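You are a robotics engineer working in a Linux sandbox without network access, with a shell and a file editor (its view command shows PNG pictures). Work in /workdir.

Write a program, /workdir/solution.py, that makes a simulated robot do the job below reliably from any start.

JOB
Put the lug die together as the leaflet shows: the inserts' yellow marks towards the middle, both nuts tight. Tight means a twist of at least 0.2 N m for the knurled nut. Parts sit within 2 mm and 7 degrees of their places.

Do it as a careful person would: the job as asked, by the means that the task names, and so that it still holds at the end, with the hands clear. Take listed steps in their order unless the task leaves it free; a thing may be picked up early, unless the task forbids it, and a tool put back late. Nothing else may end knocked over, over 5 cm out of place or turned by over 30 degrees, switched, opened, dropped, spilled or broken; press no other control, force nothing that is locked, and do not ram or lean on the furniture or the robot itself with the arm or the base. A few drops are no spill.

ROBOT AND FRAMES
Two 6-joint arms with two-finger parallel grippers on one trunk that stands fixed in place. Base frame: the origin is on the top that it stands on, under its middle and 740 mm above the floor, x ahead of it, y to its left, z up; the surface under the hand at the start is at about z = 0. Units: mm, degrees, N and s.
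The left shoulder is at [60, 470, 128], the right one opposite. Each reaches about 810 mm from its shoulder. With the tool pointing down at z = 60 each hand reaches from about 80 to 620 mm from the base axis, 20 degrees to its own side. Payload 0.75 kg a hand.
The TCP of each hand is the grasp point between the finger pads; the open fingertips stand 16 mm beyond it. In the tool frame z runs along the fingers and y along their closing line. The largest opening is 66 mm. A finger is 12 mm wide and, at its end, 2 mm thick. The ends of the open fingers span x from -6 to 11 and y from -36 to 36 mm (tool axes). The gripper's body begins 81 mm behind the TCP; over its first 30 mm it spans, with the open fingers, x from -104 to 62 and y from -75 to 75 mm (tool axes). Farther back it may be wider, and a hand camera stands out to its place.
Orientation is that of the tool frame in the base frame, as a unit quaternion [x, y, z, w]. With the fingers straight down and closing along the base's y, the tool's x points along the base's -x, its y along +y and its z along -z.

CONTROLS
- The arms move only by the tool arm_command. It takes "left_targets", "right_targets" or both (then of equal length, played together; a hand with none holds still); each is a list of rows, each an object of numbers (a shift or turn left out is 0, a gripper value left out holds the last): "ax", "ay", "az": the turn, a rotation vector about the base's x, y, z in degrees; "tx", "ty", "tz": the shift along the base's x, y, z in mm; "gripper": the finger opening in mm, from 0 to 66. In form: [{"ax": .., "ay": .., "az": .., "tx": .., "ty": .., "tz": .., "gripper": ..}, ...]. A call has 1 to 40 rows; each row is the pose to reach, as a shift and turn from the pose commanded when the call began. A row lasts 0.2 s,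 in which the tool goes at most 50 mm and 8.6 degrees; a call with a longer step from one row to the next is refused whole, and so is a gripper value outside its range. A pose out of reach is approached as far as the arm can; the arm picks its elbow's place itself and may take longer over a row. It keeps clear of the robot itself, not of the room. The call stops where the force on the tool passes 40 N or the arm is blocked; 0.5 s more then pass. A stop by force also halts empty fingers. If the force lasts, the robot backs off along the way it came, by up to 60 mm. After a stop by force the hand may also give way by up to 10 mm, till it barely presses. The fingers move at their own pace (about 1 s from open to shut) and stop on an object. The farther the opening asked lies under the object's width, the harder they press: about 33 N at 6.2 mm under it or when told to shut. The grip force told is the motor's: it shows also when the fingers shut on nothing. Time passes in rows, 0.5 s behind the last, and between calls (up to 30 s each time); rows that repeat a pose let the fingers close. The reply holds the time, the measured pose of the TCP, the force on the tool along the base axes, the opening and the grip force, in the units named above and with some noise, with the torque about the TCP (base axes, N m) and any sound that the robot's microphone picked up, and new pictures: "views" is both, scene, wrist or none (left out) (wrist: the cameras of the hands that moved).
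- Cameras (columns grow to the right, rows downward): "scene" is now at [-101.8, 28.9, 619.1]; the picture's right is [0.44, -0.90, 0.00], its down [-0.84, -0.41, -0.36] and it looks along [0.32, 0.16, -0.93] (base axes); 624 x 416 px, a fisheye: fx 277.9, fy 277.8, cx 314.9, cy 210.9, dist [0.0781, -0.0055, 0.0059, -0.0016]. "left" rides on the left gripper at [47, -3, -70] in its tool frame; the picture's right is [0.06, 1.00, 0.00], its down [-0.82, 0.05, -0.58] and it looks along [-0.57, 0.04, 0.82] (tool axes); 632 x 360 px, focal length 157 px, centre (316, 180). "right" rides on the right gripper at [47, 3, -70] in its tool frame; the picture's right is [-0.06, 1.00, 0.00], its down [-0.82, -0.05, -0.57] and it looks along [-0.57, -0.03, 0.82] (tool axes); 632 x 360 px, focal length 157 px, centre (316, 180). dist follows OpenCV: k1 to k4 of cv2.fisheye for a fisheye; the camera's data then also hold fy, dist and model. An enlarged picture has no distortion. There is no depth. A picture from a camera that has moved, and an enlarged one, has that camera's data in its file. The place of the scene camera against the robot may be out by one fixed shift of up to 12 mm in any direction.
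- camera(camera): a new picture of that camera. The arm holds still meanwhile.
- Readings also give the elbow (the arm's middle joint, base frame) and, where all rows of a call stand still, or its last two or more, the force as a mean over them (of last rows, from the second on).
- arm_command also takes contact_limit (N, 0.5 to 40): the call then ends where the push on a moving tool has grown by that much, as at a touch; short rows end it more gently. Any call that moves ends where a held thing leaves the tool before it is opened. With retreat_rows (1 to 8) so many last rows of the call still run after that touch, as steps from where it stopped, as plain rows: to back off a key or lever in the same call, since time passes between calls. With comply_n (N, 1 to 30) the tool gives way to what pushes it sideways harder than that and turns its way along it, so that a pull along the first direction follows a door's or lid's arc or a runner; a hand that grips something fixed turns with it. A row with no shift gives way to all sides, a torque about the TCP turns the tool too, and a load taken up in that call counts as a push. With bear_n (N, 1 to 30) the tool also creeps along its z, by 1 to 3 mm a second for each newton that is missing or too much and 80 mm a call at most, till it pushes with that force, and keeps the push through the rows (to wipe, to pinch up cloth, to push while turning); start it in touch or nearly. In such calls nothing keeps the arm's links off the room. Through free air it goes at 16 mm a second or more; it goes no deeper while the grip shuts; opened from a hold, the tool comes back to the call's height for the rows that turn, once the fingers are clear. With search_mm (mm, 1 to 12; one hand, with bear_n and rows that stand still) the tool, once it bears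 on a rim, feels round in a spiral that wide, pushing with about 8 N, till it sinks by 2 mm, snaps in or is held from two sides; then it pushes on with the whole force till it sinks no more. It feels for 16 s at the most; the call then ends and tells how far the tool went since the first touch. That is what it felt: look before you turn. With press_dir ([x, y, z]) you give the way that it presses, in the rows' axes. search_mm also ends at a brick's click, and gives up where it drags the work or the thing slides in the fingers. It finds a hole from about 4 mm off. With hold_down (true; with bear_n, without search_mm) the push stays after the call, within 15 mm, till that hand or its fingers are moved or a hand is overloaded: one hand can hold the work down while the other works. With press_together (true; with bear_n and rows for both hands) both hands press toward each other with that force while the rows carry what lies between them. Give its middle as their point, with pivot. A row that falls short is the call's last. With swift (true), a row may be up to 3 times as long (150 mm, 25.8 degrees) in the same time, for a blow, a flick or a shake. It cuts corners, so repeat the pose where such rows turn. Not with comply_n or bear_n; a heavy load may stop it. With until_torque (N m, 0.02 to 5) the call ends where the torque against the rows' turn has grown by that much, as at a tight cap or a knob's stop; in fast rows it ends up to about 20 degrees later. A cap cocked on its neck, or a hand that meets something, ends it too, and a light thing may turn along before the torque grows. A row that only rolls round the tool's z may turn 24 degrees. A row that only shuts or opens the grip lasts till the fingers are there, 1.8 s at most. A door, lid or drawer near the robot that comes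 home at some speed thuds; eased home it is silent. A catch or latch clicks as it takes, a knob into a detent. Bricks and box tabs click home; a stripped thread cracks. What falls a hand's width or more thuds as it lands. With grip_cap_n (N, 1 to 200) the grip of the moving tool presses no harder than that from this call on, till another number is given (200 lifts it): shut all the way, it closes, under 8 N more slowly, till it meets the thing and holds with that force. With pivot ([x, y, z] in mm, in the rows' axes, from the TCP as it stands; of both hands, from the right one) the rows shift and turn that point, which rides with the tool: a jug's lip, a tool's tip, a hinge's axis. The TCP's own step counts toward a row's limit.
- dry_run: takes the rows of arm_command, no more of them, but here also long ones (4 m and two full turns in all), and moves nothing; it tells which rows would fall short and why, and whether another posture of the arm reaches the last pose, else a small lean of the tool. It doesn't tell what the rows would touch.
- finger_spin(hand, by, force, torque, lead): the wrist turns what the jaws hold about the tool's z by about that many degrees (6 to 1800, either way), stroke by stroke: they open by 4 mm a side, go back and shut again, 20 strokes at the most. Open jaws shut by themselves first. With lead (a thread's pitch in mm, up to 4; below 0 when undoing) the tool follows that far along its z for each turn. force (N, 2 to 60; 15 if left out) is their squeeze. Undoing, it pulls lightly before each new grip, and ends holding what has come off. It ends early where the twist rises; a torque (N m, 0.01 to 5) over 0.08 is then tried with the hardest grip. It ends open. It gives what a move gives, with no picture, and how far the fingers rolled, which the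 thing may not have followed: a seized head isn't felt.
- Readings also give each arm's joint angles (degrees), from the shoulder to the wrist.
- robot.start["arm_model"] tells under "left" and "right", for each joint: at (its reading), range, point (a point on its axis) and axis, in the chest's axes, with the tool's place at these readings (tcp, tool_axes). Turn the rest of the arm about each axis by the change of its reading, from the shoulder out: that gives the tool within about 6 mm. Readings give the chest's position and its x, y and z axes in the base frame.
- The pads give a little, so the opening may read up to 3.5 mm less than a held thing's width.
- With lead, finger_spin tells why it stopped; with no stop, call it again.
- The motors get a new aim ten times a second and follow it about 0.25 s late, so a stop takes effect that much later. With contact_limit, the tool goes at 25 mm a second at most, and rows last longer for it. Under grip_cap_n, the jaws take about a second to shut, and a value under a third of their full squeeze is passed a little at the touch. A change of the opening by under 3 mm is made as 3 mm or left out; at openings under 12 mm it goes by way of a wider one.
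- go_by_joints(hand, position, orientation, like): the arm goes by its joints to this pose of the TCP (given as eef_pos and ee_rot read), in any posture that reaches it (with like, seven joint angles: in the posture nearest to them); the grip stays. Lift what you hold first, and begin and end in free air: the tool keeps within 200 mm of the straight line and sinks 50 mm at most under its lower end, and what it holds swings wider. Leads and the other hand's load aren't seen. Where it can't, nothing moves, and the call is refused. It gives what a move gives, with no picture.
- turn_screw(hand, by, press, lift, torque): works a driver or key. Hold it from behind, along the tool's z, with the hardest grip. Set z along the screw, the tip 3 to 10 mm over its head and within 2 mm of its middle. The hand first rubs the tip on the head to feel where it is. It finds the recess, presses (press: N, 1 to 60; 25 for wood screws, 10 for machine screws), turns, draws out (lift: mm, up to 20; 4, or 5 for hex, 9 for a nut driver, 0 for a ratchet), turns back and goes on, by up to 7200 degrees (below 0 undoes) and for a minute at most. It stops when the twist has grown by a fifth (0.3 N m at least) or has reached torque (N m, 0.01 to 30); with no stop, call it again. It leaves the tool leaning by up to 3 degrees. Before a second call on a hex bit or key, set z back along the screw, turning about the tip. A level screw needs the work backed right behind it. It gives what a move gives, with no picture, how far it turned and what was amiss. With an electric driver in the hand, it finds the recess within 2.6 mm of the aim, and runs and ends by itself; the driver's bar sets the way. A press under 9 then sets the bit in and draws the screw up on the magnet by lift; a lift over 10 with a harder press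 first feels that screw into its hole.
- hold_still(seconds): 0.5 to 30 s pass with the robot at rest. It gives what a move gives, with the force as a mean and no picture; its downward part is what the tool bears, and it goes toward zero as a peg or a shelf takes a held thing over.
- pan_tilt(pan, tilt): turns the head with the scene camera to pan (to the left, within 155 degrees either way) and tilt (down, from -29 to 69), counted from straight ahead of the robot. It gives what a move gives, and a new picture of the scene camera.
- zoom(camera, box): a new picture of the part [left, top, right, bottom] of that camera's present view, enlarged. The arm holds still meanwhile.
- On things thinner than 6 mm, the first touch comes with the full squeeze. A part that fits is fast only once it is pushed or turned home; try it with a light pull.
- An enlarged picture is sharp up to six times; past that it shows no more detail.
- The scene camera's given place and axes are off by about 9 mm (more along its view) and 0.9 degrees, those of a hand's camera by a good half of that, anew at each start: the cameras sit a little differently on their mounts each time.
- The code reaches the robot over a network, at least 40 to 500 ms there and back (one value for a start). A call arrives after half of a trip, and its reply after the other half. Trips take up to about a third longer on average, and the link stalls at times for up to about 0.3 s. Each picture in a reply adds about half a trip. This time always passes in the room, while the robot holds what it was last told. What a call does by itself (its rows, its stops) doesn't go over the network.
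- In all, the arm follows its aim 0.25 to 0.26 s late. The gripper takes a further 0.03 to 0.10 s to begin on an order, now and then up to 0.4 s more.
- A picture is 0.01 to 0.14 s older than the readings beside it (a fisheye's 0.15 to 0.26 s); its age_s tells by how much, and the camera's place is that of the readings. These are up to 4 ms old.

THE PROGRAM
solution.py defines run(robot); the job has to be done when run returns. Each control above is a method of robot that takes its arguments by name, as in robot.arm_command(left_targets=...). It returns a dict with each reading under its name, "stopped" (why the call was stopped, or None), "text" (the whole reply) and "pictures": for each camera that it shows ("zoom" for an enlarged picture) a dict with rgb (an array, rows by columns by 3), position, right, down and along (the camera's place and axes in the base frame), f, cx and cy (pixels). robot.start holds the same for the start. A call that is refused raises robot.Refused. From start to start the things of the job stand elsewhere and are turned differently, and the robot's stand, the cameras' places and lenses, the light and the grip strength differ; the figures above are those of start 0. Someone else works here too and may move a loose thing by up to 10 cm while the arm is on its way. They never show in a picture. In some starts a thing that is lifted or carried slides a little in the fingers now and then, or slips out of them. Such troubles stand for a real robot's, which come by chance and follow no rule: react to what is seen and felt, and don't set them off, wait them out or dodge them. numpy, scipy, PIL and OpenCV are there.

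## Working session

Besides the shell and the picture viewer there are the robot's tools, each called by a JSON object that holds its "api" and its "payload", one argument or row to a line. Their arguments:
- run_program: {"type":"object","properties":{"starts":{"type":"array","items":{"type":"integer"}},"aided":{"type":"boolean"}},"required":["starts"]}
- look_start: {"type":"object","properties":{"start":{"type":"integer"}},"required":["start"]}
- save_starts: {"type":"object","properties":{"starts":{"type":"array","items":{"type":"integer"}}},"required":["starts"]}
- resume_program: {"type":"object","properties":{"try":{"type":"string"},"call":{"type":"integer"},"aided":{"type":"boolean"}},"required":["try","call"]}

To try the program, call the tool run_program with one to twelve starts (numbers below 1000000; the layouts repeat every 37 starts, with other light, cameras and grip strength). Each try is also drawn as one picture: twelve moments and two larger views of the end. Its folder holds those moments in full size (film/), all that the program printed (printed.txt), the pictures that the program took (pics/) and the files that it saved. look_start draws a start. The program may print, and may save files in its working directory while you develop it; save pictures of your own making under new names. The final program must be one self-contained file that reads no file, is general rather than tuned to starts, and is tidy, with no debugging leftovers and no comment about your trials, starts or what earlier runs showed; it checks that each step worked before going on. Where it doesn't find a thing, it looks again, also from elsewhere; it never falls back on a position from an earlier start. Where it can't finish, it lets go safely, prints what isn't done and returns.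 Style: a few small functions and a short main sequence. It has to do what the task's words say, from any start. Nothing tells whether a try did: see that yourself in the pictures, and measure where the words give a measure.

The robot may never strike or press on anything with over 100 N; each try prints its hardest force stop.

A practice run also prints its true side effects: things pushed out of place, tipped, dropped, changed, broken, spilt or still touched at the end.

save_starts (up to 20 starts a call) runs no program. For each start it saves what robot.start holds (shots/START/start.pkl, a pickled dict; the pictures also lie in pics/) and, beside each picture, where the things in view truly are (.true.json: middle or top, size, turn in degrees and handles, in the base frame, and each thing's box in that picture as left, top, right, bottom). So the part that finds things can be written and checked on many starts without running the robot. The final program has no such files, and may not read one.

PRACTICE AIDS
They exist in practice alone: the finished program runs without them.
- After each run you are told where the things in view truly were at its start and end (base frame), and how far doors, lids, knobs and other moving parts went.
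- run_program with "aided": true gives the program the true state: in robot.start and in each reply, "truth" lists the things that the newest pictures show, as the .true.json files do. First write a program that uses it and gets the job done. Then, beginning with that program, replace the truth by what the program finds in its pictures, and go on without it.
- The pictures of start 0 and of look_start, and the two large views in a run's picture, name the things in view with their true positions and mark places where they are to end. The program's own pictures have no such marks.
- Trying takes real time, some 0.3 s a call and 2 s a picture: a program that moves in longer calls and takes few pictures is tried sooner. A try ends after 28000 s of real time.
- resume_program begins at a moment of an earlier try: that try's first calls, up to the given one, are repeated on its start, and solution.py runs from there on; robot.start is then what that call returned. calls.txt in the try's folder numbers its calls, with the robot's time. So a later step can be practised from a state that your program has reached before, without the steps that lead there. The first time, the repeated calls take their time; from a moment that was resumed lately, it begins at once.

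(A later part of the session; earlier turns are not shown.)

View /workdir/t.png

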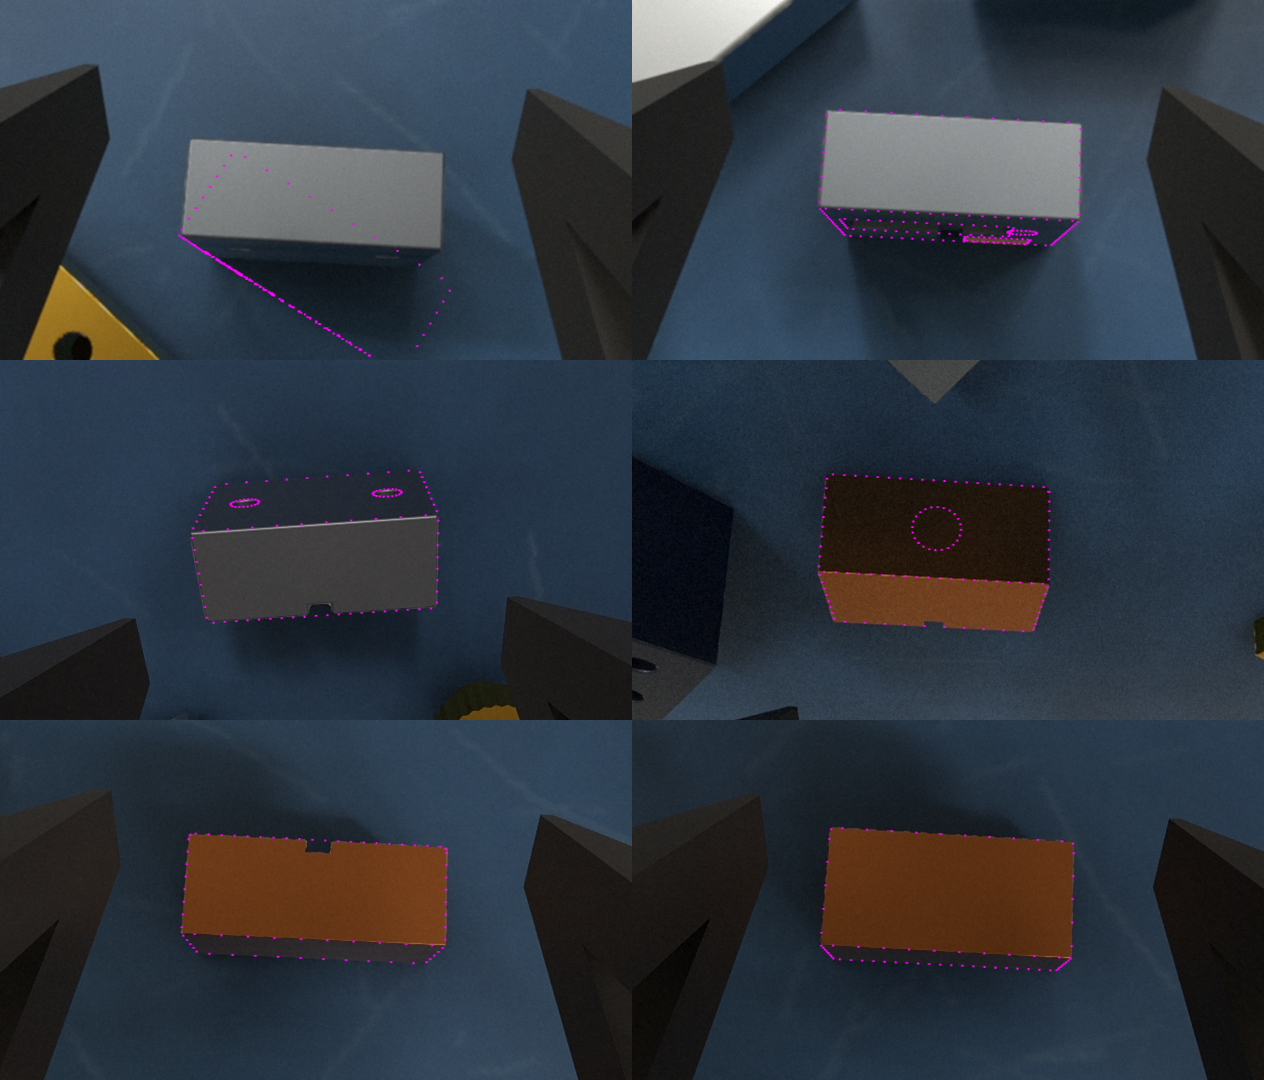

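```bash
cd /workdir && wc -l src/*.py && cat fin.sh && diff <(cat src_055/*.py) <(cat src/*.py) | head -120
```

```text
  209 src/a_geometry.py
  167 src/b_parts.py
  276 src/c_vision.py
  312 src/d_arm.py
  684 src/e_job.py
  140 src/z_dev.py
 1788 total
#!/bin/bash
cd /workdir; cat src/[a-e]_*.py | python3 -c "import sys; print(sys.stdin.read().rstrip())" > solution.py; python3 -c "import ast;ast.parse(open('solution.py').read())" && wc -l solution.py
322a323,329
>     'runner block': fallen('runner block', KINDS['runner block'].shape, 8, {
>         'runner block on its side': (90, ONE_WAY, (16, 41, 20), 'runner block'),
>         'runner block upside down': (180, HALF_TURN, (20, 41, 16), 'runner block on its side')}),
>     'insert': fallen('insert', KINDS['insert'].shape + Shape([ring(0, 13 * s, 0, 2.6) for s in BOTH]), 8, {
>         'insert on its side': (90, ONE_WAY, (16, 41, 32), 'insert'),
>         'insert on its other side': (-90, ONE_WAY, (16, 41, 32), 'insert'),
>         'insert upside down': (180, HALF_TURN, (32, 41, 16), 'insert on its side')}),
416a424,427
>     def detail(self, shape, pose):
>         """A bonus by which a fit that explains a face's holes beats one that takes the face for plain."""
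>         return .3 * np.log1p(len(self.visible(shape, pose)[0]))
> 
585c596
<     flips = range(0, 360, 15 if kind.righted else 180) if kind.turns is ONE_WAY else (0,)
---
>     flips = range(0, 360, 15 if max(kind.face) < 30 else 180) if kind.turns is ONE_WAY else (0,)
1221c1232
<         pose, met, name = max(fits, key=lambda fit: fit[1])
---
>         pose, met, name = max(fits, key=lambda fit: fit[1] + view.detail(KINDS[fit[2]].shape, fit[0]))
```

```bash
cd /workdir && cat src/e_job.py
```

```text
# ---------------------------------------------------------------- the job

STUD_TIP, STUD_SHOULDER = 86, 65
THREAD_START, NUT_SEATED = 75, 67   # heights of a nut's underside
PITCH, TIGHT = 1.25, .22            # mm a turn; N m beyond the wrist's friction


@dataclass
class Seat:
    name: str
    place: np.ndarray     # in the base's frame
    ledges: tuple         # heights of the part's underside at which it can catch on the die, highest first
    rubs: tuple = ()      # how widely it may be rubbed about where it catches
    guide: 'Seat' = None  # the seat of the part that has the hole for it
    drop: float = 0       # from how far over its place it is let go; nought: when it rests
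    aside: float = 0      # how far short of its place, along its x, it comes down to be slid in
    part: Thing = None

    @property
    def gates(self):
        return np.array(self.ledges) - self.place[2, 3]

    @property
    def home(self):
        """The height over its place under which the part counts as in."""
        return min(self.gates[0] - 3.5, self.drop + 4.5) if self.drop else 3.5


def leaflet_steps():
    wide, studs = (4, 6, 8), (STUD_TIP, STUD_SHOULDER)
    ejector = Seat('ejector plate', at(z=BASE_TOP), (51,), wide)
    runner = Seat('runner block', at(z=51 + POCKET), (65,), drop=2)
    inserts = [Seat('insert', at(yaw=yaw) @ at(-26.5, 0, 51 + POCKET), (71,), (2, 3, 3), aside=5) for yaw in HALF_TURN]
    return [*[Seat('rail', at(63 * s, 0, BASE_TOP), studs, wide) for s in BOTH], ejector,
            *[Seat('ejector pin', at(x, y, 20), (27,), guide=ejector, drop=2) for x, y in PIN_PLACES],
            *[Seat('spring', at(40.5 * s, 0, 27), (51,), drop=16) for s in BOTH],
            Seat('holder plate', at(z=51), studs, wide), runner, *inserts,
            Seat('sprue cone', at(z=64), (74,), guide=runner, drop=2),
            *[Seat('core pin', insert.place @ at(0, 4.4, 4), (71,), guide=insert, drop=2) for insert in inserts],
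            *[Seat('washer', at(63 * s, 0, 65), (STUD_TIP,), drop=11) for s in BOTH],
            *[Seat('nut', at(63 * s, 0, THREAD_START), (STUD_TIP,), wide) for s in BOTH]]


LOOSE = (10, 10, 1.2, .3, .3, 5)
AWKWARD = 20       # the cost beyond which a pose is no good for fine work
HANDY = (150, 0)   # where both hands reach the die best
TRIES = 7          # for each step


class Cell:
    """The robot and what it knows of the table."""

    def __init__(self, robot):
        self.robot, self.arms = robot, [Arm(robot, side) for side in ('left', 'right')]
        self.things, self.setbacks, self.out = [], [], list(self.arms)
        self.head_error = self.leaflet = None
        self.standing = [shape.points() for shape in ROBOT]

    @property
    def fixtures(self):
        return np.vstack(self.standing)

    @property
    def laden(self):
        return [arm for arm in self.arms if arm.load]

    def named(self, name):
        stock = [guest for thing in self.things if thing.name in STOCK for guest in thing.guests]
        return [thing for thing in self.things + stock if thing.name == name]

    @property
    def base(self):
        for thing in self.named('die base'):
            return thing
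        raise Trouble('the die base is not in sight')

    def obstacles(self, near, but=None):
        points = [apply(part.pose, part.kind.shape.points()) for thing in self.things
                  for part in [thing, *thing.guests] if part is not but]
        points = np.vstack([self.fixtures, *points])
        return points[norm(points[:, :2] - near[:2, 3], axis=1) < 260]

    def shyness(self, pose):
        """A cost for trying again what has gone wrong before."""
        return sum(max(0, 10 - norm(between(pose, setback)) / 4) for setback in self.setbacks)

    def park(self, keep=None):
        for arm in self.out:
            if arm is not keep:
                arm.travel(at(330, 450 * arm.sign, 260) @ DOWN, self.fixtures)
        self.out = [keep] if keep else []

    def register(self, view):
        """Learns the head camera's error and where the leaflet and the walls stand."""
        error = head_camera_error(view)
        view.pose = error @ view.pose
        self.leaflet, self.head_error = find_leaflet(view), error
        walls = [WALL.moved(at(self.leaflet[0, 3] + BEHIND_LEAFLET)), WALL.moved(at(300, LEFT_WALL, 0, 90))]
        self.standing += [shape.points() for shape in (LEAFLET.moved(self.leaflet), *walls)]

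    def look_round(self):
        """The things on the mat; the head turns for another look while any are missing or seem to have fallen."""
        die = next((thing for thing in self.named('die base') if thing.guests), None)
        taken = [part.name for part in ([die, *die.guests] if die else []) + [arm.load[0] for arm in self.laden]]
        wanted = {name: KINDS[name].count - sum(map(taken.count, STATES[name])) for name in STATES if KINDS[name].face}
        maps = []
        for pan in (0, 12, -12):
            with suppress(Trouble):
                view = photograph_table(self.robot, pan)
                if self.head_error is None:
                    self.register(view)
                else:
                    view.pose = self.head_error @ view.pose
                maps.append(read_table(view, self.leaflet, wanted, die))
                if tally(maps[-1]) == sum(wanted.values()) + bool(die):
                    break
        if not maps:
            raise Trouble('the leaflet or the die is not in sight')
        return max(maps, key=tally)

    def survey(self):
        self.park()
        things = self.look_round()
        for k, thing in enumerate(things):
            for known in self.named(thing.name) if thing.name in STOCK else ():
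                turned_round = known.place[:2, 0] @ thing.place[:2, 0] < 0
                known.place, things[k] = thing.place @ at(yaw=180 * turned_round), known
        self.things = things + [thing for thing in self.things if not thing.kind.face]

    def scout(self, name):
        """Searches the mat patch by patch with the hands' cameras, for a part that the head camera does not show."""
        for arm, x, y in product(self.arms, (390, 250, 110), (120, 350)) if KINDS[name].face else ():
            self.park(arm)
            patch = at(x, y * arm.sign)
            arm.travel(arm.drawn_in(patch @ at(35, 0, 200) @ DOWN, 580), self.fixtures, gripper=66)
            view = from_above([arm.look(apply(patch, corners(0, 150, 240)), 15)])
            warmth = warmth_on_mat(view, self.leaflet)
            for thing in self.things:
                blank(warmth, view, thing.shape, thing.pose)
            found = find_parts(view, warmth, name, 1)
            if found:
                self.things += found
                return found
        raise Trouble(f'no {name} is in sight')

    def vantages(self, arm, point, distance):
        """Poses of the empty hand from which its camera sees the point."""
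        points = self.obstacles(at(*point))
        poses = [at(*point, yaw) @ frame(turn=lean) @ DOWN @ frame((5, 0, -distance))
                 for yaw in range(0, 360, 30) for lean in ((0, 0, 0), (28, 0, 0), (-28, 0, 0), (0, 28, 0), (0, -28, 0))]
        return [pose for pose in poses if min(arm.slack(pose), arm.slack(raised(pose, 30))) > 10
                and arm.body(66).distance(apply(inv(pose), points)) > 22]

    def watcher(self, point, distance):
        """The arm that has most vantages for the point, and those; the other arm is parked."""
        arm, poses = max(((arm, self.vantages(arm, point, distance)) for arm in self.arms), key=lambda pair: len(pair[1]))
        self.park(arm)
        return arm, poses

    def calibrate(self, arm):
        """Fits the arm's errors to views of one large part from well spread postures."""
        self.park(arm)
        options = [(thing, self.vantages(arm, thing.pose[:3, 3] + (0, 0, 30), 125))
                   for thing in self.things if thing.kind.large]
        thing, poses = max(options, key=lambda option: min(len(option[1]), 16) - self.shyness(option[0].pose) / 2)
        points = self.obstacles(thing.pose)
        insights = [arm.insight(arm.joints(pose)) for pose in poses]
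        known, sightings, misses = np.diag(1 / ERROR_DOUBT ** 2), [], 0
        while len(sightings) < 8 and misses < 4 and poses:
            first = not sightings
            k = np.argmax([arm.body(66).distance(apply(inv(pose), points)) - 100 * pose[2, 2] for pose in poses] if first
                          else [np.linalg.slogdet(known + insight)[1] for insight in insights])
            arm.travel(raised(poses.pop(k), 30 * first), self.fixtures, gripper=66)
            insight, reach = insights.pop(k), (45, 35, 25)[min(2, len(sightings))]
            view = arm.look(apply(thing.pose, thing.shape.points()), reach * .5)
            pose, met = view.find(thing.shape, thing.pose, (15, 15, 15, 4, 4, 6), reach, .8)
            misses = 0 if met > .65 else misses + 1
            if not misses:
                known += insight
                sightings.append((arm.q, inv(view.pose) @ pose))
                arm.learn(sightings, thing.pose)
        if len(sightings) < 8 or np.median(np.abs(arm.misfit(arm.error, sightings, thing.pose))) > 1.8:
            arm.error = np.zeros(15)
            self.setbacks.append(thing.pose)
            raise Trouble(f'the {arm.side} arm cannot be calibrated')

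    # ------------------------------------------------------------ choosing how to take hold

    def best_turn(self, arm, part, pose, grasp, points, mass):
        """The cost and pose of the best of the part's equal turns for handling it there."""
        body, options = PALM + fingers(part.kind.opening(grasp)), [(np.inf, pose)]
        for turn in part.kind.turns:
            tool = pose @ at(yaw=turn) @ grasp
            slack = min(arm.slack(tool), arm.slack(raised(tool, part.kind.hover)))
            if slack > 0:
                above = points[points[:, 2] > apply(tool, (PAD, 0, TIP))[2] - 1]
                room, q = body.distance(apply(inv(tool), above)), arm.joints(tool)
                if room > .3:
                    stretch, strain = max(0, norm(arm.stretch(raised(tool, 40))) - 520), max(0, arm.strain(q, mass) - EASY)
                    cost = (14 / min(room, 12) + 20 / min(slack + 2, 30) + stretch ** 2 / 250 + 25 * strain ** 2
                            + 5 * max(0, 4 - arm.foot_room(q)) + abs(q[5]) / 300 + self.shyness(tool))
                    options.append((cost, pose @ at(yaw=turn)))
        return min(options, key=lambda option: option[0])

    def plan(self, part, pose, detour=False):
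        """The best (cost, arm, grasp, part's turned pose) for moving the part to pose, or for righting it."""
        pose = part.pose if part.kind.righted and not detour else pose
        here, there = self.obstacles(part.pose, part), self.obstacles(pose, part)
        best = (np.inf, None, None, None)
        for (lean, grasp), arm in product(part.kind.grasps(detour), self.arms):
            if abs(lean) / 5 + 3 < best[0]:
                cost, source = self.best_turn(arm, part, part.pose, grasp, here, part.kind.mass / 2)
                more = self.best_turn(arm, part, pose, grasp, there, part.kind.mass)[0] if cost < best[0] else np.inf
                if more < AWKWARD and cost + more + abs(lean) / 5 < best[0]:
                    best = cost + more + abs(lean) / 5, arm, grasp, source
        return best

    def clearance_test(self, part):
        """A function that tells whether the part, at a pose on the mat, keeps clear of all else."""
        taken = np.zeros((1200, 1200), 'u1')
        others = [apply(thing.pose, thing.shape.points()) for thing in self.things if thing is not part]
        for points in others + self.standing:
            hull = cv2.convexHull((points[:, :2] + 600).astype('i4'))
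            cv2.polylines(cv2.fillConvexPoly(taken, hull, 1), [hull], True, 1, 24)
        outline = part.kind.shape.points()
        return lambda pose: not taken[tuple(np.clip(apply(pose, outline)[:, 1::-1] + 600, 0, 1199).astype(int).T)].any()

    def free_spots(self, part, onward=None):
        """Poses for the part on the mat between the arms, from which it can be brought to onward."""
        clear = self.clearance_test(part)
        places = sorted(product(range(70, 400, 15), range(-240, 241, 15)),
                        key=lambda xy: np.hypot(xy[0] - 60, abs(xy[1]) + 470))
        for (x, y), yaw in product(places, (0,) if part.kind.turns is ROUND else (0, 90, 30, 120, 60, 150)):
            spot = at(x, y, 0, yaw)
            if clear(spot) and (onward is None or self.plan(Thing(part.name, spot), onward)[1]):
                yield spot

    # ------------------------------------------------------------ looking

    def locate(self, arm, thing, near=None, enough=.55):
        """Looks at a thing on the mat (near: only round this point); gives its pose and the view."""
        points = apply(thing.pose, thing.shape.points())
        if near is not None:
            shown = apply(thing.pose, arm.sight(arm.q).visible(thing.shape, thing.pose)[0])
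            order = np.argsort(norm(shown - near, axis=1))
            points = shown[order[:max(250, len(order) // 2)]] if len(shown) else points
        fits = []
        for reach, yaws, least in ((5, (0,), enough), (25, range(-9, 10, 3), enough - .13)):
            view = arm.look(points, reach + 2)
            fits.append((*view.fit(thing.shape, thing.pose, LOOSE, reach, yaws), view))
            pose, met, view = max(fits, key=lambda fit: fit[1])
            if met > least:
                thing.place = level(pose)
                return pose, view
        raise Trouble(f'the {thing.name} is not where it was')

    def inspect(self, arm, part):
        """The pose of a loose part from a close look, which may show that it lies otherwise than it seemed."""
        if lies_flat(part.pose) and not part.kind.righted:
            with suppress(Trouble):
                return self.locate(arm, part, enough=.7)[0]
        view = arm.look(apply(part.pose, part.shape.points()), 20)
        states = next(names for names in STATES.values() if part.name in names)
        fits = [(*view.fit(KINDS[name].shape, level(part.pose) @ at(yaw=yaw), LOOSE, 15), name)
                for name, yaw in product(states, range(-160, 181, 20)) if abs(yaw) * len(KINDS[name].turns) <= 180]
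        if part.kind.mass and max(fit[1] for fit in fits) < .8:
            fits.append((*view.find(part.shape, part.pose, PROPPED, 15, .8), part.name))
        pose, met, name = max(fits, key=lambda fit: fit[1] + view.detail(KINDS[fit[2]].shape, fit[0]))
        if met < (.68 if KINDS[name].mass else .55):
            raise Trouble(f'the {part.name} is not where it was')
        part.name, part.kind, part.place = name, KINDS[name], pose
        return pose

    def locate_guest(self, view, host_pose, part, sigma):
        """Refines where a part sits in its host, in a view of the host."""
        others = sum((g.kind.shape.moved(g.place) for g in part.host.guests if g is not part), part.host.kind.shape)
< truncated lines 277-356 >
... pose in poses[1:]
                             if arm.slack(pose) > 0 and arm.strain(arm.joints(pose), arm.mass) < STRAINED
                             and arm.body().distance(apply(inv(pose), points)) > 6]
        counts = [len(arm.sight(arm.joints(pose)).visible(base.shape, base.pose)[0]) for pose in poses]
        return next(pose for pose, count in zip(poses, counts) if count >= min(250, .8 * max(counts)))

    def aim_at(self, arm, seat, turn):
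        """Looks at the held part and the die; gives the pose that the part has in its seat."""
        arm.travel(self.viewpoint(arm, self.base.pose @ seat.place @ turn @ inv(arm.load[1]), seat), self.fixtures)
        self.check_hold(arm)
        pose, view = self.locate(arm, self.base, apply(self.base.pose, seat.place[:3, 3]))
        place = seat.place
        if seat.guide:
            guide = seat.guide.part
            guide.place = level(self.locate_guest(view, pose, guide, (.4, .4, .05, .05, .05, .5))[0], guide.place[2, 3])
            place = guide.place @ inv(seat.guide.place) @ place
        return pose @ place @ turn

    def put_in(self, arm, seat, turn):
        """Tries with a fresh aim each time; a part that jams on its studs is set level there instead."""
        part, jammed = arm.load[0], False
        seat.part = part
        for offset in (0, 0), (0, 0), (1, 0), (-1, 0), (0, .8), (0, -.8), (1.8, 0), (-1.8, 0):
            if jammed:
                self.check_hold(arm)
                goal = target @ inv(arm.load[1])
                arm.move(raised(goal, arm.miss(goal)[2] + 4))
            else:
                target = self.aim_at(arm, seat, turn) @ at(*offset)
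                goal = target @ inv(arm.load[1])
                approach(arm, goal, seat)
            part.host, part.place = self.base, seat.place
            height = work_in(arm, goal, seat)
            if height < seat.home:
                self.base.guests.append(part)
                return let_go(arm)
            jammed = height < seat.gates[0] - 8
            if not jammed:
                arm.move(raised(goal, seat.gates[0] + 14))
        raise Trouble(f'the {seat.name} does not go in')

    def shows_seated(self, arm, seat):
        pose, view = self.locate(arm, self.base, apply(self.base.pose, seat.place[:3, 3]))
        place, met = self.locate_guest(view, pose, seat.part, (1, 1, 1, 1, 1, 2))
        off = between(seat.place, place)
        return met > .47 and norm(off[:3]) < 2.6 and norm(off[3:5]) < 6

    def is_seated(self, seat):
        """Looks whether the part is in its seat: from where the hand is, and in doubt from elsewhere."""
        if self.out and self.shows_seated(self.out[0], seat):
            return True
        arm, poses = self.watcher(apply(self.base.pose, seat.place[:3, 3]), 85)
        for pose in poses[::len(poses) // 4 + 1]:
            arm.travel(pose, self.fixtures, gripper=66)
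            if self.shows_seated(arm, seat):
                return True
        return False

    def put_down(self, arm, onward=None):
        """Sets the held part on the mat, where it can be picked up again."""
        part, held = arm.load
        for spot in self.free_spots(part, onward):
            cost, pose = self.best_turn(arm, part, spot, inv(held), self.obstacles(spot), arm.mass)
            if cost < AWKWARD:
                goal = pose @ inv(held)
                arm.travel(raised(goal, part.kind.hover), self.fixtures)
                arm.sink(goal, -9, (2,))
                part.host, part.place = None, level(arm.tool() @ held)
                self.things.append(part)
                return let_go(arm)
        raise Trouble(f'there is no place to set the {part.name} down')

    def fetch(self, name, pose):
        """Picks up the part that is easiest to bring to pose, if need be by way of the mat."""
        parts = self.named(name) or [thing for thing in self.things if thing.name in STATES[name]] or self.scout(name)
        parts.sort(key=lambda part: norm(part.pose[:3, 3] - pose[:3, 3]))
        best, part = min(((self.plan(part, pose), part) for part in parts[:2]), key=lambda pair: pair[0][0])
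        hard = best[0] >= (np.inf if part.kind.tips < 0 else 2 * AWKWARD)
        for spot in islice(self.free_spots(part, pose), 60 * hard):
            detour = self.plan(part, spot, detour=True)
            if detour[1]:
                best = detour if detour[0] + 5 < best[0] else best
                break
        _, arm, *how = best
        if arm:
            self.pick(arm, part, *how)
        else:
            self.look_again(part)

    def bring(self, seat):
        pose = self.base.pose @ raised(seat.place, seat.drop)
        for _ in range(6):
            if not self.laden:
                self.fetch(seat.name, pose)
            for arm in self.laden:
                self.park(arm)
                part, held = arm.load
                cost, target = self.best_turn(arm, part, pose, inv(held), self.obstacles(pose), arm.mass)
                if cost < AWKWARD + 10 and part.kind.span(held) == part.kind.width and part.name == seat.name:
                    return self.put_in(arm, seat, inv(pose) @ target)
                arm.load = righted(part, held)
                self.put_down(arm, pose)
        raise Trouble(f'the {seat.name} cannot be brought to the die')

    def fill(self, seat):
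        if seat.part not in self.base.guests:
            self.bring(seat)
        if not self.is_seated(seat):
            self.base.guests.remove(seat.part)
            raise Trouble(f'the {seat.name} has not stayed in its place')

    # ------------------------------------------------------------ the die's own place

    def tracks(self):
        """Clear ways to pull the base straight by a stud, as lists of its poses with that stud ahead."""
        clear = self.clearance_test(self.base)
        for end, bearing in product(HALF_TURN, range(-50, 51, 2)):
            track = [self.base.pose @ at(yaw=end)]
            way = (track[0] @ at(yaw=bearing))[:3, 0]
            while len(track) < 30:
                swing = at(63) @ at(yaw=5 * way @ track[-1][:3, 1]) @ at(-63)
                track = [*track, frame(10 * way) @ track[-1] @ swing]
                if clear(track[-1]):
                    yield track
                elif len(track) > 3:
                    break

    def tow(self, start, end):
        """Pulls the base from one pose towards the other, with a finger behind the stud that goes ahead."""
        holds = [at(63, 0, 36, 90 * s) @ DOWN @ at(-PAD, 0, -TIP) for s in BOTH]
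        arm, hold = max(product(self.arms, holds), key=lambda how: min(how[0].slack(pose @ how[1]) for pose in (start, end)))
        self.park(arm)
        self.base.place = start
        arm.travel(raised(start @ hold, 80), self.fixtures, gripper=17)
        grip = self.locate(arm, self.base, enough=.7)[0] @ hold
        arm.move(raised(grip, 66))
        if arm.sink(grip) > 4:
            raise Trouble('the fingers do not get round the stud')
        arm.grip(0)
        arm.nudge(*np.linspace((0, 0, 6, 0, 0, 0), between(grip, raised(end @ hold, 14)), 30))
        self.base.place = level(arm.tool() @ inv(hold))
        arm.nudge(-5 * end[:3, 0])
        arm.grip(17)
        arm.lift(80)
        self.locate(arm, self.base, enough=.7)

    def draw_die_near(self):
        """Pulls the bare base to the middle if the washers cannot be brought to it straight from their rest."""
        studs = [self.base.pose @ at(63 * s, 0, 76) for s in BOTH]
        if all(self.plan(washer, stud)[0] < 15 for washer, stud in zip(self.named('washer'), studs)):
            return
        for _ in range(6):
            track = min(self.tracks(), key=lambda track: norm(track[-1][:2, 3] - HANDY) + 4 * len(track), default=[])
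            if len(track) < 4:
                return
            self.tow(track[0], track[:8][-1])

    # ------------------------------------------------------------ tightening

    def free_arc(self, arm, nut, grip):
        """The longest run of the last joint's angles at which the open hand round the nut touches nothing."""
        if norm(arm.stretch(raised(grip, 50))) > 600 or arm.elbow_room(arm.joints(raised(grip, 50))) < 0:
            return []
        q, points, hand = arm.joints(grip), self.obstacles(grip, nut), arm.body(nut.kind.opening())
        arcs = groupby(range(-160 * arm.sign, 161 * arm.sign, 10 * arm.sign),
                       lambda angle: hand.distance(apply(inv(arm.tool(np.r_[q[:5], angle])), points)) > 4)
        return max((list(arc)[::-1] for free, arc in arcs if free), key=len, default=[])

    def tighten(self, seat):
        """Takes the arm that has most room to the nut, runs it down, and looks that it is down."""
        nut, over = seat.part, at(*seat.place[:2, 3], NUT_SEATED + 13.5) @ DOWN @ at(z=-TIP)
        arcs = {arm: self.free_arc(arm, nut, self.base.pose @ over) for arm in self.arms}
        arm = max(arcs, key=lambda arm: min(len(arcs[arm]), 25) * 20 - norm(arm.stretch(nut.pose @ DOWN)))
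        if len(arcs[arm]) < 5:
            raise Trouble('there is no room to turn the nut')
        first, *_, last = arcs[arm]
        self.park(arm)
        arm.travel(raised(rolled(arm, self.base.pose @ over, first), 46), self.fixtures, gripper=nut.kind.opening())
        grip = rolled(arm, self.locate(arm, self.base, nut.pose[:3, 3])[0] @ over, first)
        arm.move(raised(grip, 36))
        torque = run_down(arm, nut, grip, first, last)
        arm.lift(46)
        nut.place = seat.place = level(seat.place, NUT_SEATED)
        if not self.is_seated(seat):
            raise Trouble('the nut is not down on its washer')
        print(f'A nut is tight at {torque:.2f} N m')

    # ------------------------------------------------------------ troubles

    def recover(self):
        """Lifts the hands clear, notes what has slipped out of them, and maps the table anew."""
        for arm in self.out:
            if arm.load:
                arm.grip(0)
                part, held = arm.load
                if not arm.grips(part, held):
                    arm.load = None
                    if part.host:
                        part.host.guests.append(part)  # it may have dropped into the holes that it was over
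            if not arm.load:
                arm.grip(min(66, arm.gap + 10))
            arm.lift(40)
        self.survey()

    def attempt(self, step, *details):
        for attempt in range(1, TRIES + 1):
            try:
                if attempt > 1:
                    self.recover()
                return step(*details)
            except Exception as trouble:
                if attempt == TRIES:
                    raise
                print(f'Trying again: {trouble}')

    def leave(self):
        """Sets down what is still held and takes the hands clear."""
        for arm in self.laden:
            self.put_down(arm)
        self.park()


def tally(things):
    return sum(.5 if thing.kind.righted else 1 for thing in things)


def righted(part, held):
    """The load, a stage nearer to upright if it is a fallen part and the hand can lean far enough for that."""
    if part.kind.righted and (held @ part.kind.stage)[2, 2] < -.66:
        return Thing(part.kind.righted, at()), held @ part.kind.stage
    return part, held


def approach(arm, goal, seat):
    """Brings the load over its seat, if need be from the side, so that it pushes a loose neighbour away."""
    way = (goal @ arm.load[1])[:2, 0]
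    start = at(*way * -seat.aside) @ goal
    arm.move(raised(start, max(seat.gates[0] + 12, arm.miss(goal)[2])))
    if seat.aside:
        arm.sink(start, seat.gates[0] - 3, seat.gates)
        arm.slide(goal, way, seat.gates[0] - 2)


def work_in(arm, goal, seat):
    """Lowers the load into its seat, rubbing it about where it is held up; gives the height that is left."""
    for radius in (*seat.rubs, 0):
        height = arm.sink(goal, seat.drop or -6, seat.gates)
        if height < seat.home or not radius:
            return height
        arm.rub(radius)


def let_go(arm):
    """Opens the fingers and lifts them clear."""
    (part, held), arm.load = arm.load, None
    arm.grip(part.kind.opening(held))
    arm.lift(part.kind.hover)


def rolled(arm, pose, angle):
    """The pose turned about its z so that the last joint stands at this angle."""
    return arm.tool(np.r_[arm.joints(pose)[:5], angle])


def centre(arm, goal, within):
    for _ in range(3):
        if norm(arm.miss(goal)) > within:
            arm.move(goal)


def take_nut(arm, nut, grip):
    centre(arm, grip, 1.2)
    arm.grip(0)
    if not arm.grips(nut):
        raise Trouble('the nut was not gripped')


def wring(arm, nut, grip):
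    """Twists the nut on in short steps, from three grips spread over a tooth of its knurl; gives the top torque."""
    torques = []
    for _ in range(3):
        take_nut(arm, nut, rolled(arm, grip, arm.q[5]) @ at(-2))
        for _ in range(3):
            arm.roll(arm.q[5] - 4.5 * arm.sign)
            torques.append(arm.torque)
        arm.grip(nut.kind.opening())
    return max(torques)


def run_down(arm, nut, seated_grip, first, last):
    """Strokes from the wrist angle first to last, until the nut bears and takes the full twist; gives that twist."""
    friction, grip = [.05], raised(seated_grip, nut.place[2, 3] - NUT_SEATED)
    arm.sink(grip)
    for _ in range(3500 // abs(last - first) + 6):
        take_nut(arm, nut, grip)
        arm.nudge((0, 0, -4))
        bears = arm.roll(last, 9, until_torque=.12)
        friction += [] if bears else [arm.torque]
        nut.place = level(nut.place, max(NUT_SEATED, nut.place[2, 3] - PITCH * abs(arm.q[5] - first) / 360))
        grip = raised(seated_grip, nut.place[2, 3] - NUT_SEATED)
        arm.nudge((0, 0, 4))
        arm.grip(nut.kind.opening())
        centre(arm, rolled(arm, grip, arm.q[5]), 3.5)
        arm.roll(first)
        if bears:
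            torque = wring(arm, nut, grip) - np.median(friction)
            if torque > TIGHT:
                return torque
            arm.roll(first)
    raise Trouble('the nut does not get tight')


def run(robot):
    cell, seats = Cell(robot), leaflet_steps()
    steps = [('find the parts', cell.survey),
             *[(f'calibrate the {arm.side} arm', cell.calibrate, arm) for arm in cell.arms],
             ('bring the die base within reach', cell.draw_die_near),
             *[(f'put in the {seat.name}', cell.fill, seat) for seat in seats],
             *[('tighten the nut', cell.tighten, seat) for seat in seats[-2:]]]
    try:
        while steps:
            cell.attempt(*steps[0][1:])
            steps.pop(0)
    except Exception as trouble:
        print(f'Stopped: {trouble}. Not done:', '; '.join(step[0] for step in steps))
    try:
        cell.attempt(cell.leave)
    except Exception as trouble:
        print(f'The hands are not clear: {trouble}')
```

```bash
cd /workdir && sed -n 270,362p src/e_job.py; cat a23.py a22.py; cat ed.py
```

```text
            raise Trouble(f'the {part.name} is not where it was')
        part.name, part.kind, part.place = name, KINDS[name], pose
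        return pose

    def locate_guest(self, view, host_pose, part, sigma):
        """Refines where a part sits in its host, in a view of the host."""
        others = sum((g.kind.shape.moved(g.place) for g in part.host.guests if g is not part), part.host.kind.shape)
        blockers, view.blockers = view.blockers, view.blockers + [(others, host_pose)]
        pose, met = view.fit(part.kind.shape, host_pose @ part.place, sigma, 2.5)
        view.blockers = blockers
        return inv(host_pose) @ pose, met

    def check_hold(self, arm):
        """Looks at how the part lies in the fingers, allowing for it to have slid or swung."""
        part, held = arm.load
        if not arm.grips(part, held):
            raise Trouble(f'the {part.name} has slipped out')
        tool, pads = arm.tool(), at(PAD, 0, TIP - 4)
        view = arm.look(apply(tool @ held, part.kind.shape.points()), 6)
        view.blockers = [(fingers(part.kind.width + 1.5, .4), tool)]
        fits = []
        for slide, swing in product((0, 2, 4, 6, 9, -2, -4), (0, 4, -4, 9, -9)):
            guess = tool @ pads @ frame(turn=(0, swing, 0)) @ inv(pads) @ held @ at(z=-slide)
            sigma = (1, .7, 1, .3, 2, .4) if slide or swing else (1, .7, .4, .3, 1, .4)
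            pose, met = view.fit(part.kind.shape, guess, sigma)
            aside = norm(untwist(inv(guess) @ pose)[:2])
            fits.append((met - .08 * bool(slide or swing) - .008 * (abs(slide) + abs(swing)) - .03 * aside ** 2, pose))
        arm.load = part, inv(tool) @ max(fits, key=lambda fit: fit[0])[1]

    # ------------------------------------------------------------ handling

    def sight_grasp(self, arm, part):
        """The pose of a part that is to be picked up, from a close look."""
        if not part.host:
            return self.inspect(arm, part)
        pose, view = self.locate(arm, part.host, part.pose[:3, 3], .68)
        place, met = self.locate_guest(view, pose, part, (.4, .4, .2, .4, .4, 1))
        if met < .4:
            raise Trouble(f'the {part.name} is not in the {part.host.name}')
        return pose @ place

    def look_again(self, part):
        """Takes a close look at a part that seems to lie so that it cannot be gripped."""
        arm, poses = self.watcher(part.pose[:3, 3], 125)
        if not poses:
            raise Trouble(f'the {part.name} is out of reach')
        self.setbacks.append(min(poses, key=self.shyness))
        arm.travel(self.setbacks[-1], self.fixtures, gripper=66)
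        self.sight_grasp(arm, part)

    def pick(self, arm, part, grasp, source):
        """Takes the part up, unless a close look shows that it needs another grasp."""
        self.park(arm)
        self.setbacks.append(source @ grasp)
        kind, turn = part.kind, inv(part.pose) @ source
        arm.travel(arm.above(source @ grasp, kind.hover), self.fixtures, gripper=kind.opening(grasp))
        pose = self.sight_grasp(arm, part)
        goal = pose @ turn @ grasp
        if part.kind is not kind or norm(between(source @ grasp, goal)[3:]) > 15 or arm.slack(goal) < -3:
            return
        arm.move(arm.above(goal, kind.hover - 6))
        if arm.at_foot(goal):
            arm.move(raised(goal, 4))
        if arm.sink(goal) > 4:
            raise Trouble(f'the fingers do not get round the {part.name}')
        arm.grip(0)
        if not arm.grips(part, grasp):
            raise Trouble(f'the {part.name} was not gripped')
        self.setbacks.clear()
        x, _, z = apply(inv(arm.tool()), pose[:3, 3])
        lean = untwist(inv(arm.tool()) @ goal)[4]
        held = frame(turn=(0, lean, 0)) @ inv(grasp)
        held[:3, 3] = x, 0, z
        (part.host.guests if part.host else self.things).remove(part)
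        arm.load = part, held
        if arm.strain(arm.q, arm.mass) > STRAINED:
            return arm.heave()
        arm.lift(kind.hover)

    def viewpoint(self, arm, goal, seat):
        """A tool pose over the die from which enough of it shows past the held part."""
        base, points = self.base, self.obstacles(goal)
        poses = [raised(goal, seat.gates[0] + 14)]
        high = raised(poses[0], STUD_TIP - seat.ledges[0])
        poses += [frame(goal[:3, :2] @ shift * (1, 1, 0)) @ high
                  for shift in ((-35, 0), (0, 60), (0, -60), (-70, 0), (0, 90), (0, -90))]
        poses = poses[:1] + [pose for pose in poses[1:]
                             if arm.slack(pose) > 0 and arm.strain(arm.joints(pose), arm.mass) < STRAINED
                             and arm.body().distance(apply(inv(pose), points)) > 6]
        counts = [len(arm.sight(arm.joints(pose)).visible(base.shape, base.pose)[0]) for pose in poses]
        return next(pose for pose, count in zip(poses, counts) if count >= min(250, .8 * max(counts)))

    def aim_at(self, arm, seat, turn):
from off import *
cv2.setNumThreads(1); ims=[]
for run,n,name in (('056_start0',351,'insert'),('056_start0',435,'insert'),('056_start6',375,'insert'),('056_start1',178,'runner block'),('056_start5',180,'runner block'),('056_start5',256,'runner block')):
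    fs=sorted(glob.glob(f'runs/{run}/fits/{n:04d}_*.pkl')); v,sh,prior,*_=getfit(fs[0]); res=[]
    for st,yaw in product(STATES[name],range(-160,181,20)):
        if abs(yaw)*len(KINDS[st].turns)<=180:
            p,m=v.fit(KINDS[st].shape,level(prior)@at(yaw=yaw),LOOSE,15); res.append((m+v.detail(KINDS[st].shape,p),m,len(v.visible(KINDS[st].shape,p)[0]),st,p))
    res.sort(key=lambda r:-r[0]); print(run,n,len(fs)); seen=[]
    for r in res:
        key=(r[3],round(untwist(r[4])[5]/10))
        if key not in seen and len(seen)<4: seen.append(key); print('   %.2f met %.2f n %d'%r[:3],r[3],untwist(r[4]).round(1))
    ims.append(draw(v,[(KINDS[res[0][3]].shape,res[0][4])]))
cv2.imwrite('t.png',np.vstack([np.hstack(ims[i:i+2]) for i in (0,2,4)]))
from off import *
import re
from multiprocessing import Pool
cv2.setNumThreads(1)
def jobs(name):
    for f in sorted(glob.glob('runs/0[34][379]_start*/dev.txt')):
        T=open(f).read().split('\n')
        for i,l in enumerate(T):
            if ' PICK ' in l and name in l and 'fit' in T[i+1] and 'locate' in T[i+1]:
                n,k=map(int,re.match(r'\[(\d+)\] +fit (\d+)',T[i+1]).groups()); yield name,os.path.dirname(f)+f'/fits/{n:04d}_{k:03d}_locate.pkl'
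def one(a):
    name,f=a
    if not os.path.exists(f): return None
    v,sh,prior,sigma,reach,yaws,out,met,n=getfit(f)
    if met<.55: return None
    res={}
    for st,yaw in product(STATES[name],range(-160,181,20)):
        if abs(yaw)*len(KINDS[st].turns)<=180 and yaw in (0,180,-20,20,160,-160):
            p,m=v.fit(KINDS[st].shape,level(prior)@at(yaw=yaw),LOOSE,15); key=st+('~' if st=='insert' and abs(untwist(inv(out)@p)[5])>90 else '')
            res[key]=max(res.get(key,(0,0)),(m+v.detail(KINDS[st].shape,p),m))
    up=res.pop(name); return f[5:18],name,'%.2f'%up[1],' '.join('%+.2f'%(up[0]-r[0]) for r in res.values())
with Pool(2) as p:
    for name in ('runner block','insert'):
        R=[r for r in p.map(one,list(jobs(name))[:60]) if r]
        R.sort(key=lambda r:min(map(float,r[3].split()))); print(len(R))
        for r in R[:10]+R[len(R)//2:][:1]: print(*r)
def rep(path, old, new, count=1):
    s = open(path).read()
    assert s.count(old) >= 1, (path, old)
    assert count != 1 or s.count(old) == 1, ('many', path, old)
    open(path, 'w').write(s.replace(old, new))
def sub(path, start, end, new):
    s = open(path).read(); a = s.index(start); b = s.index(end, a + 1) if end else len(s)
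    open(path, 'w').write(s[:a] + new + s[b:])
A, B, C, D, E, Z = ['/workdir/src/' + n + '.py' for n in ('a_geometry', 'b_parts', 'c_vision', 'd_arm', 'e_job', 'z_dev')]
```

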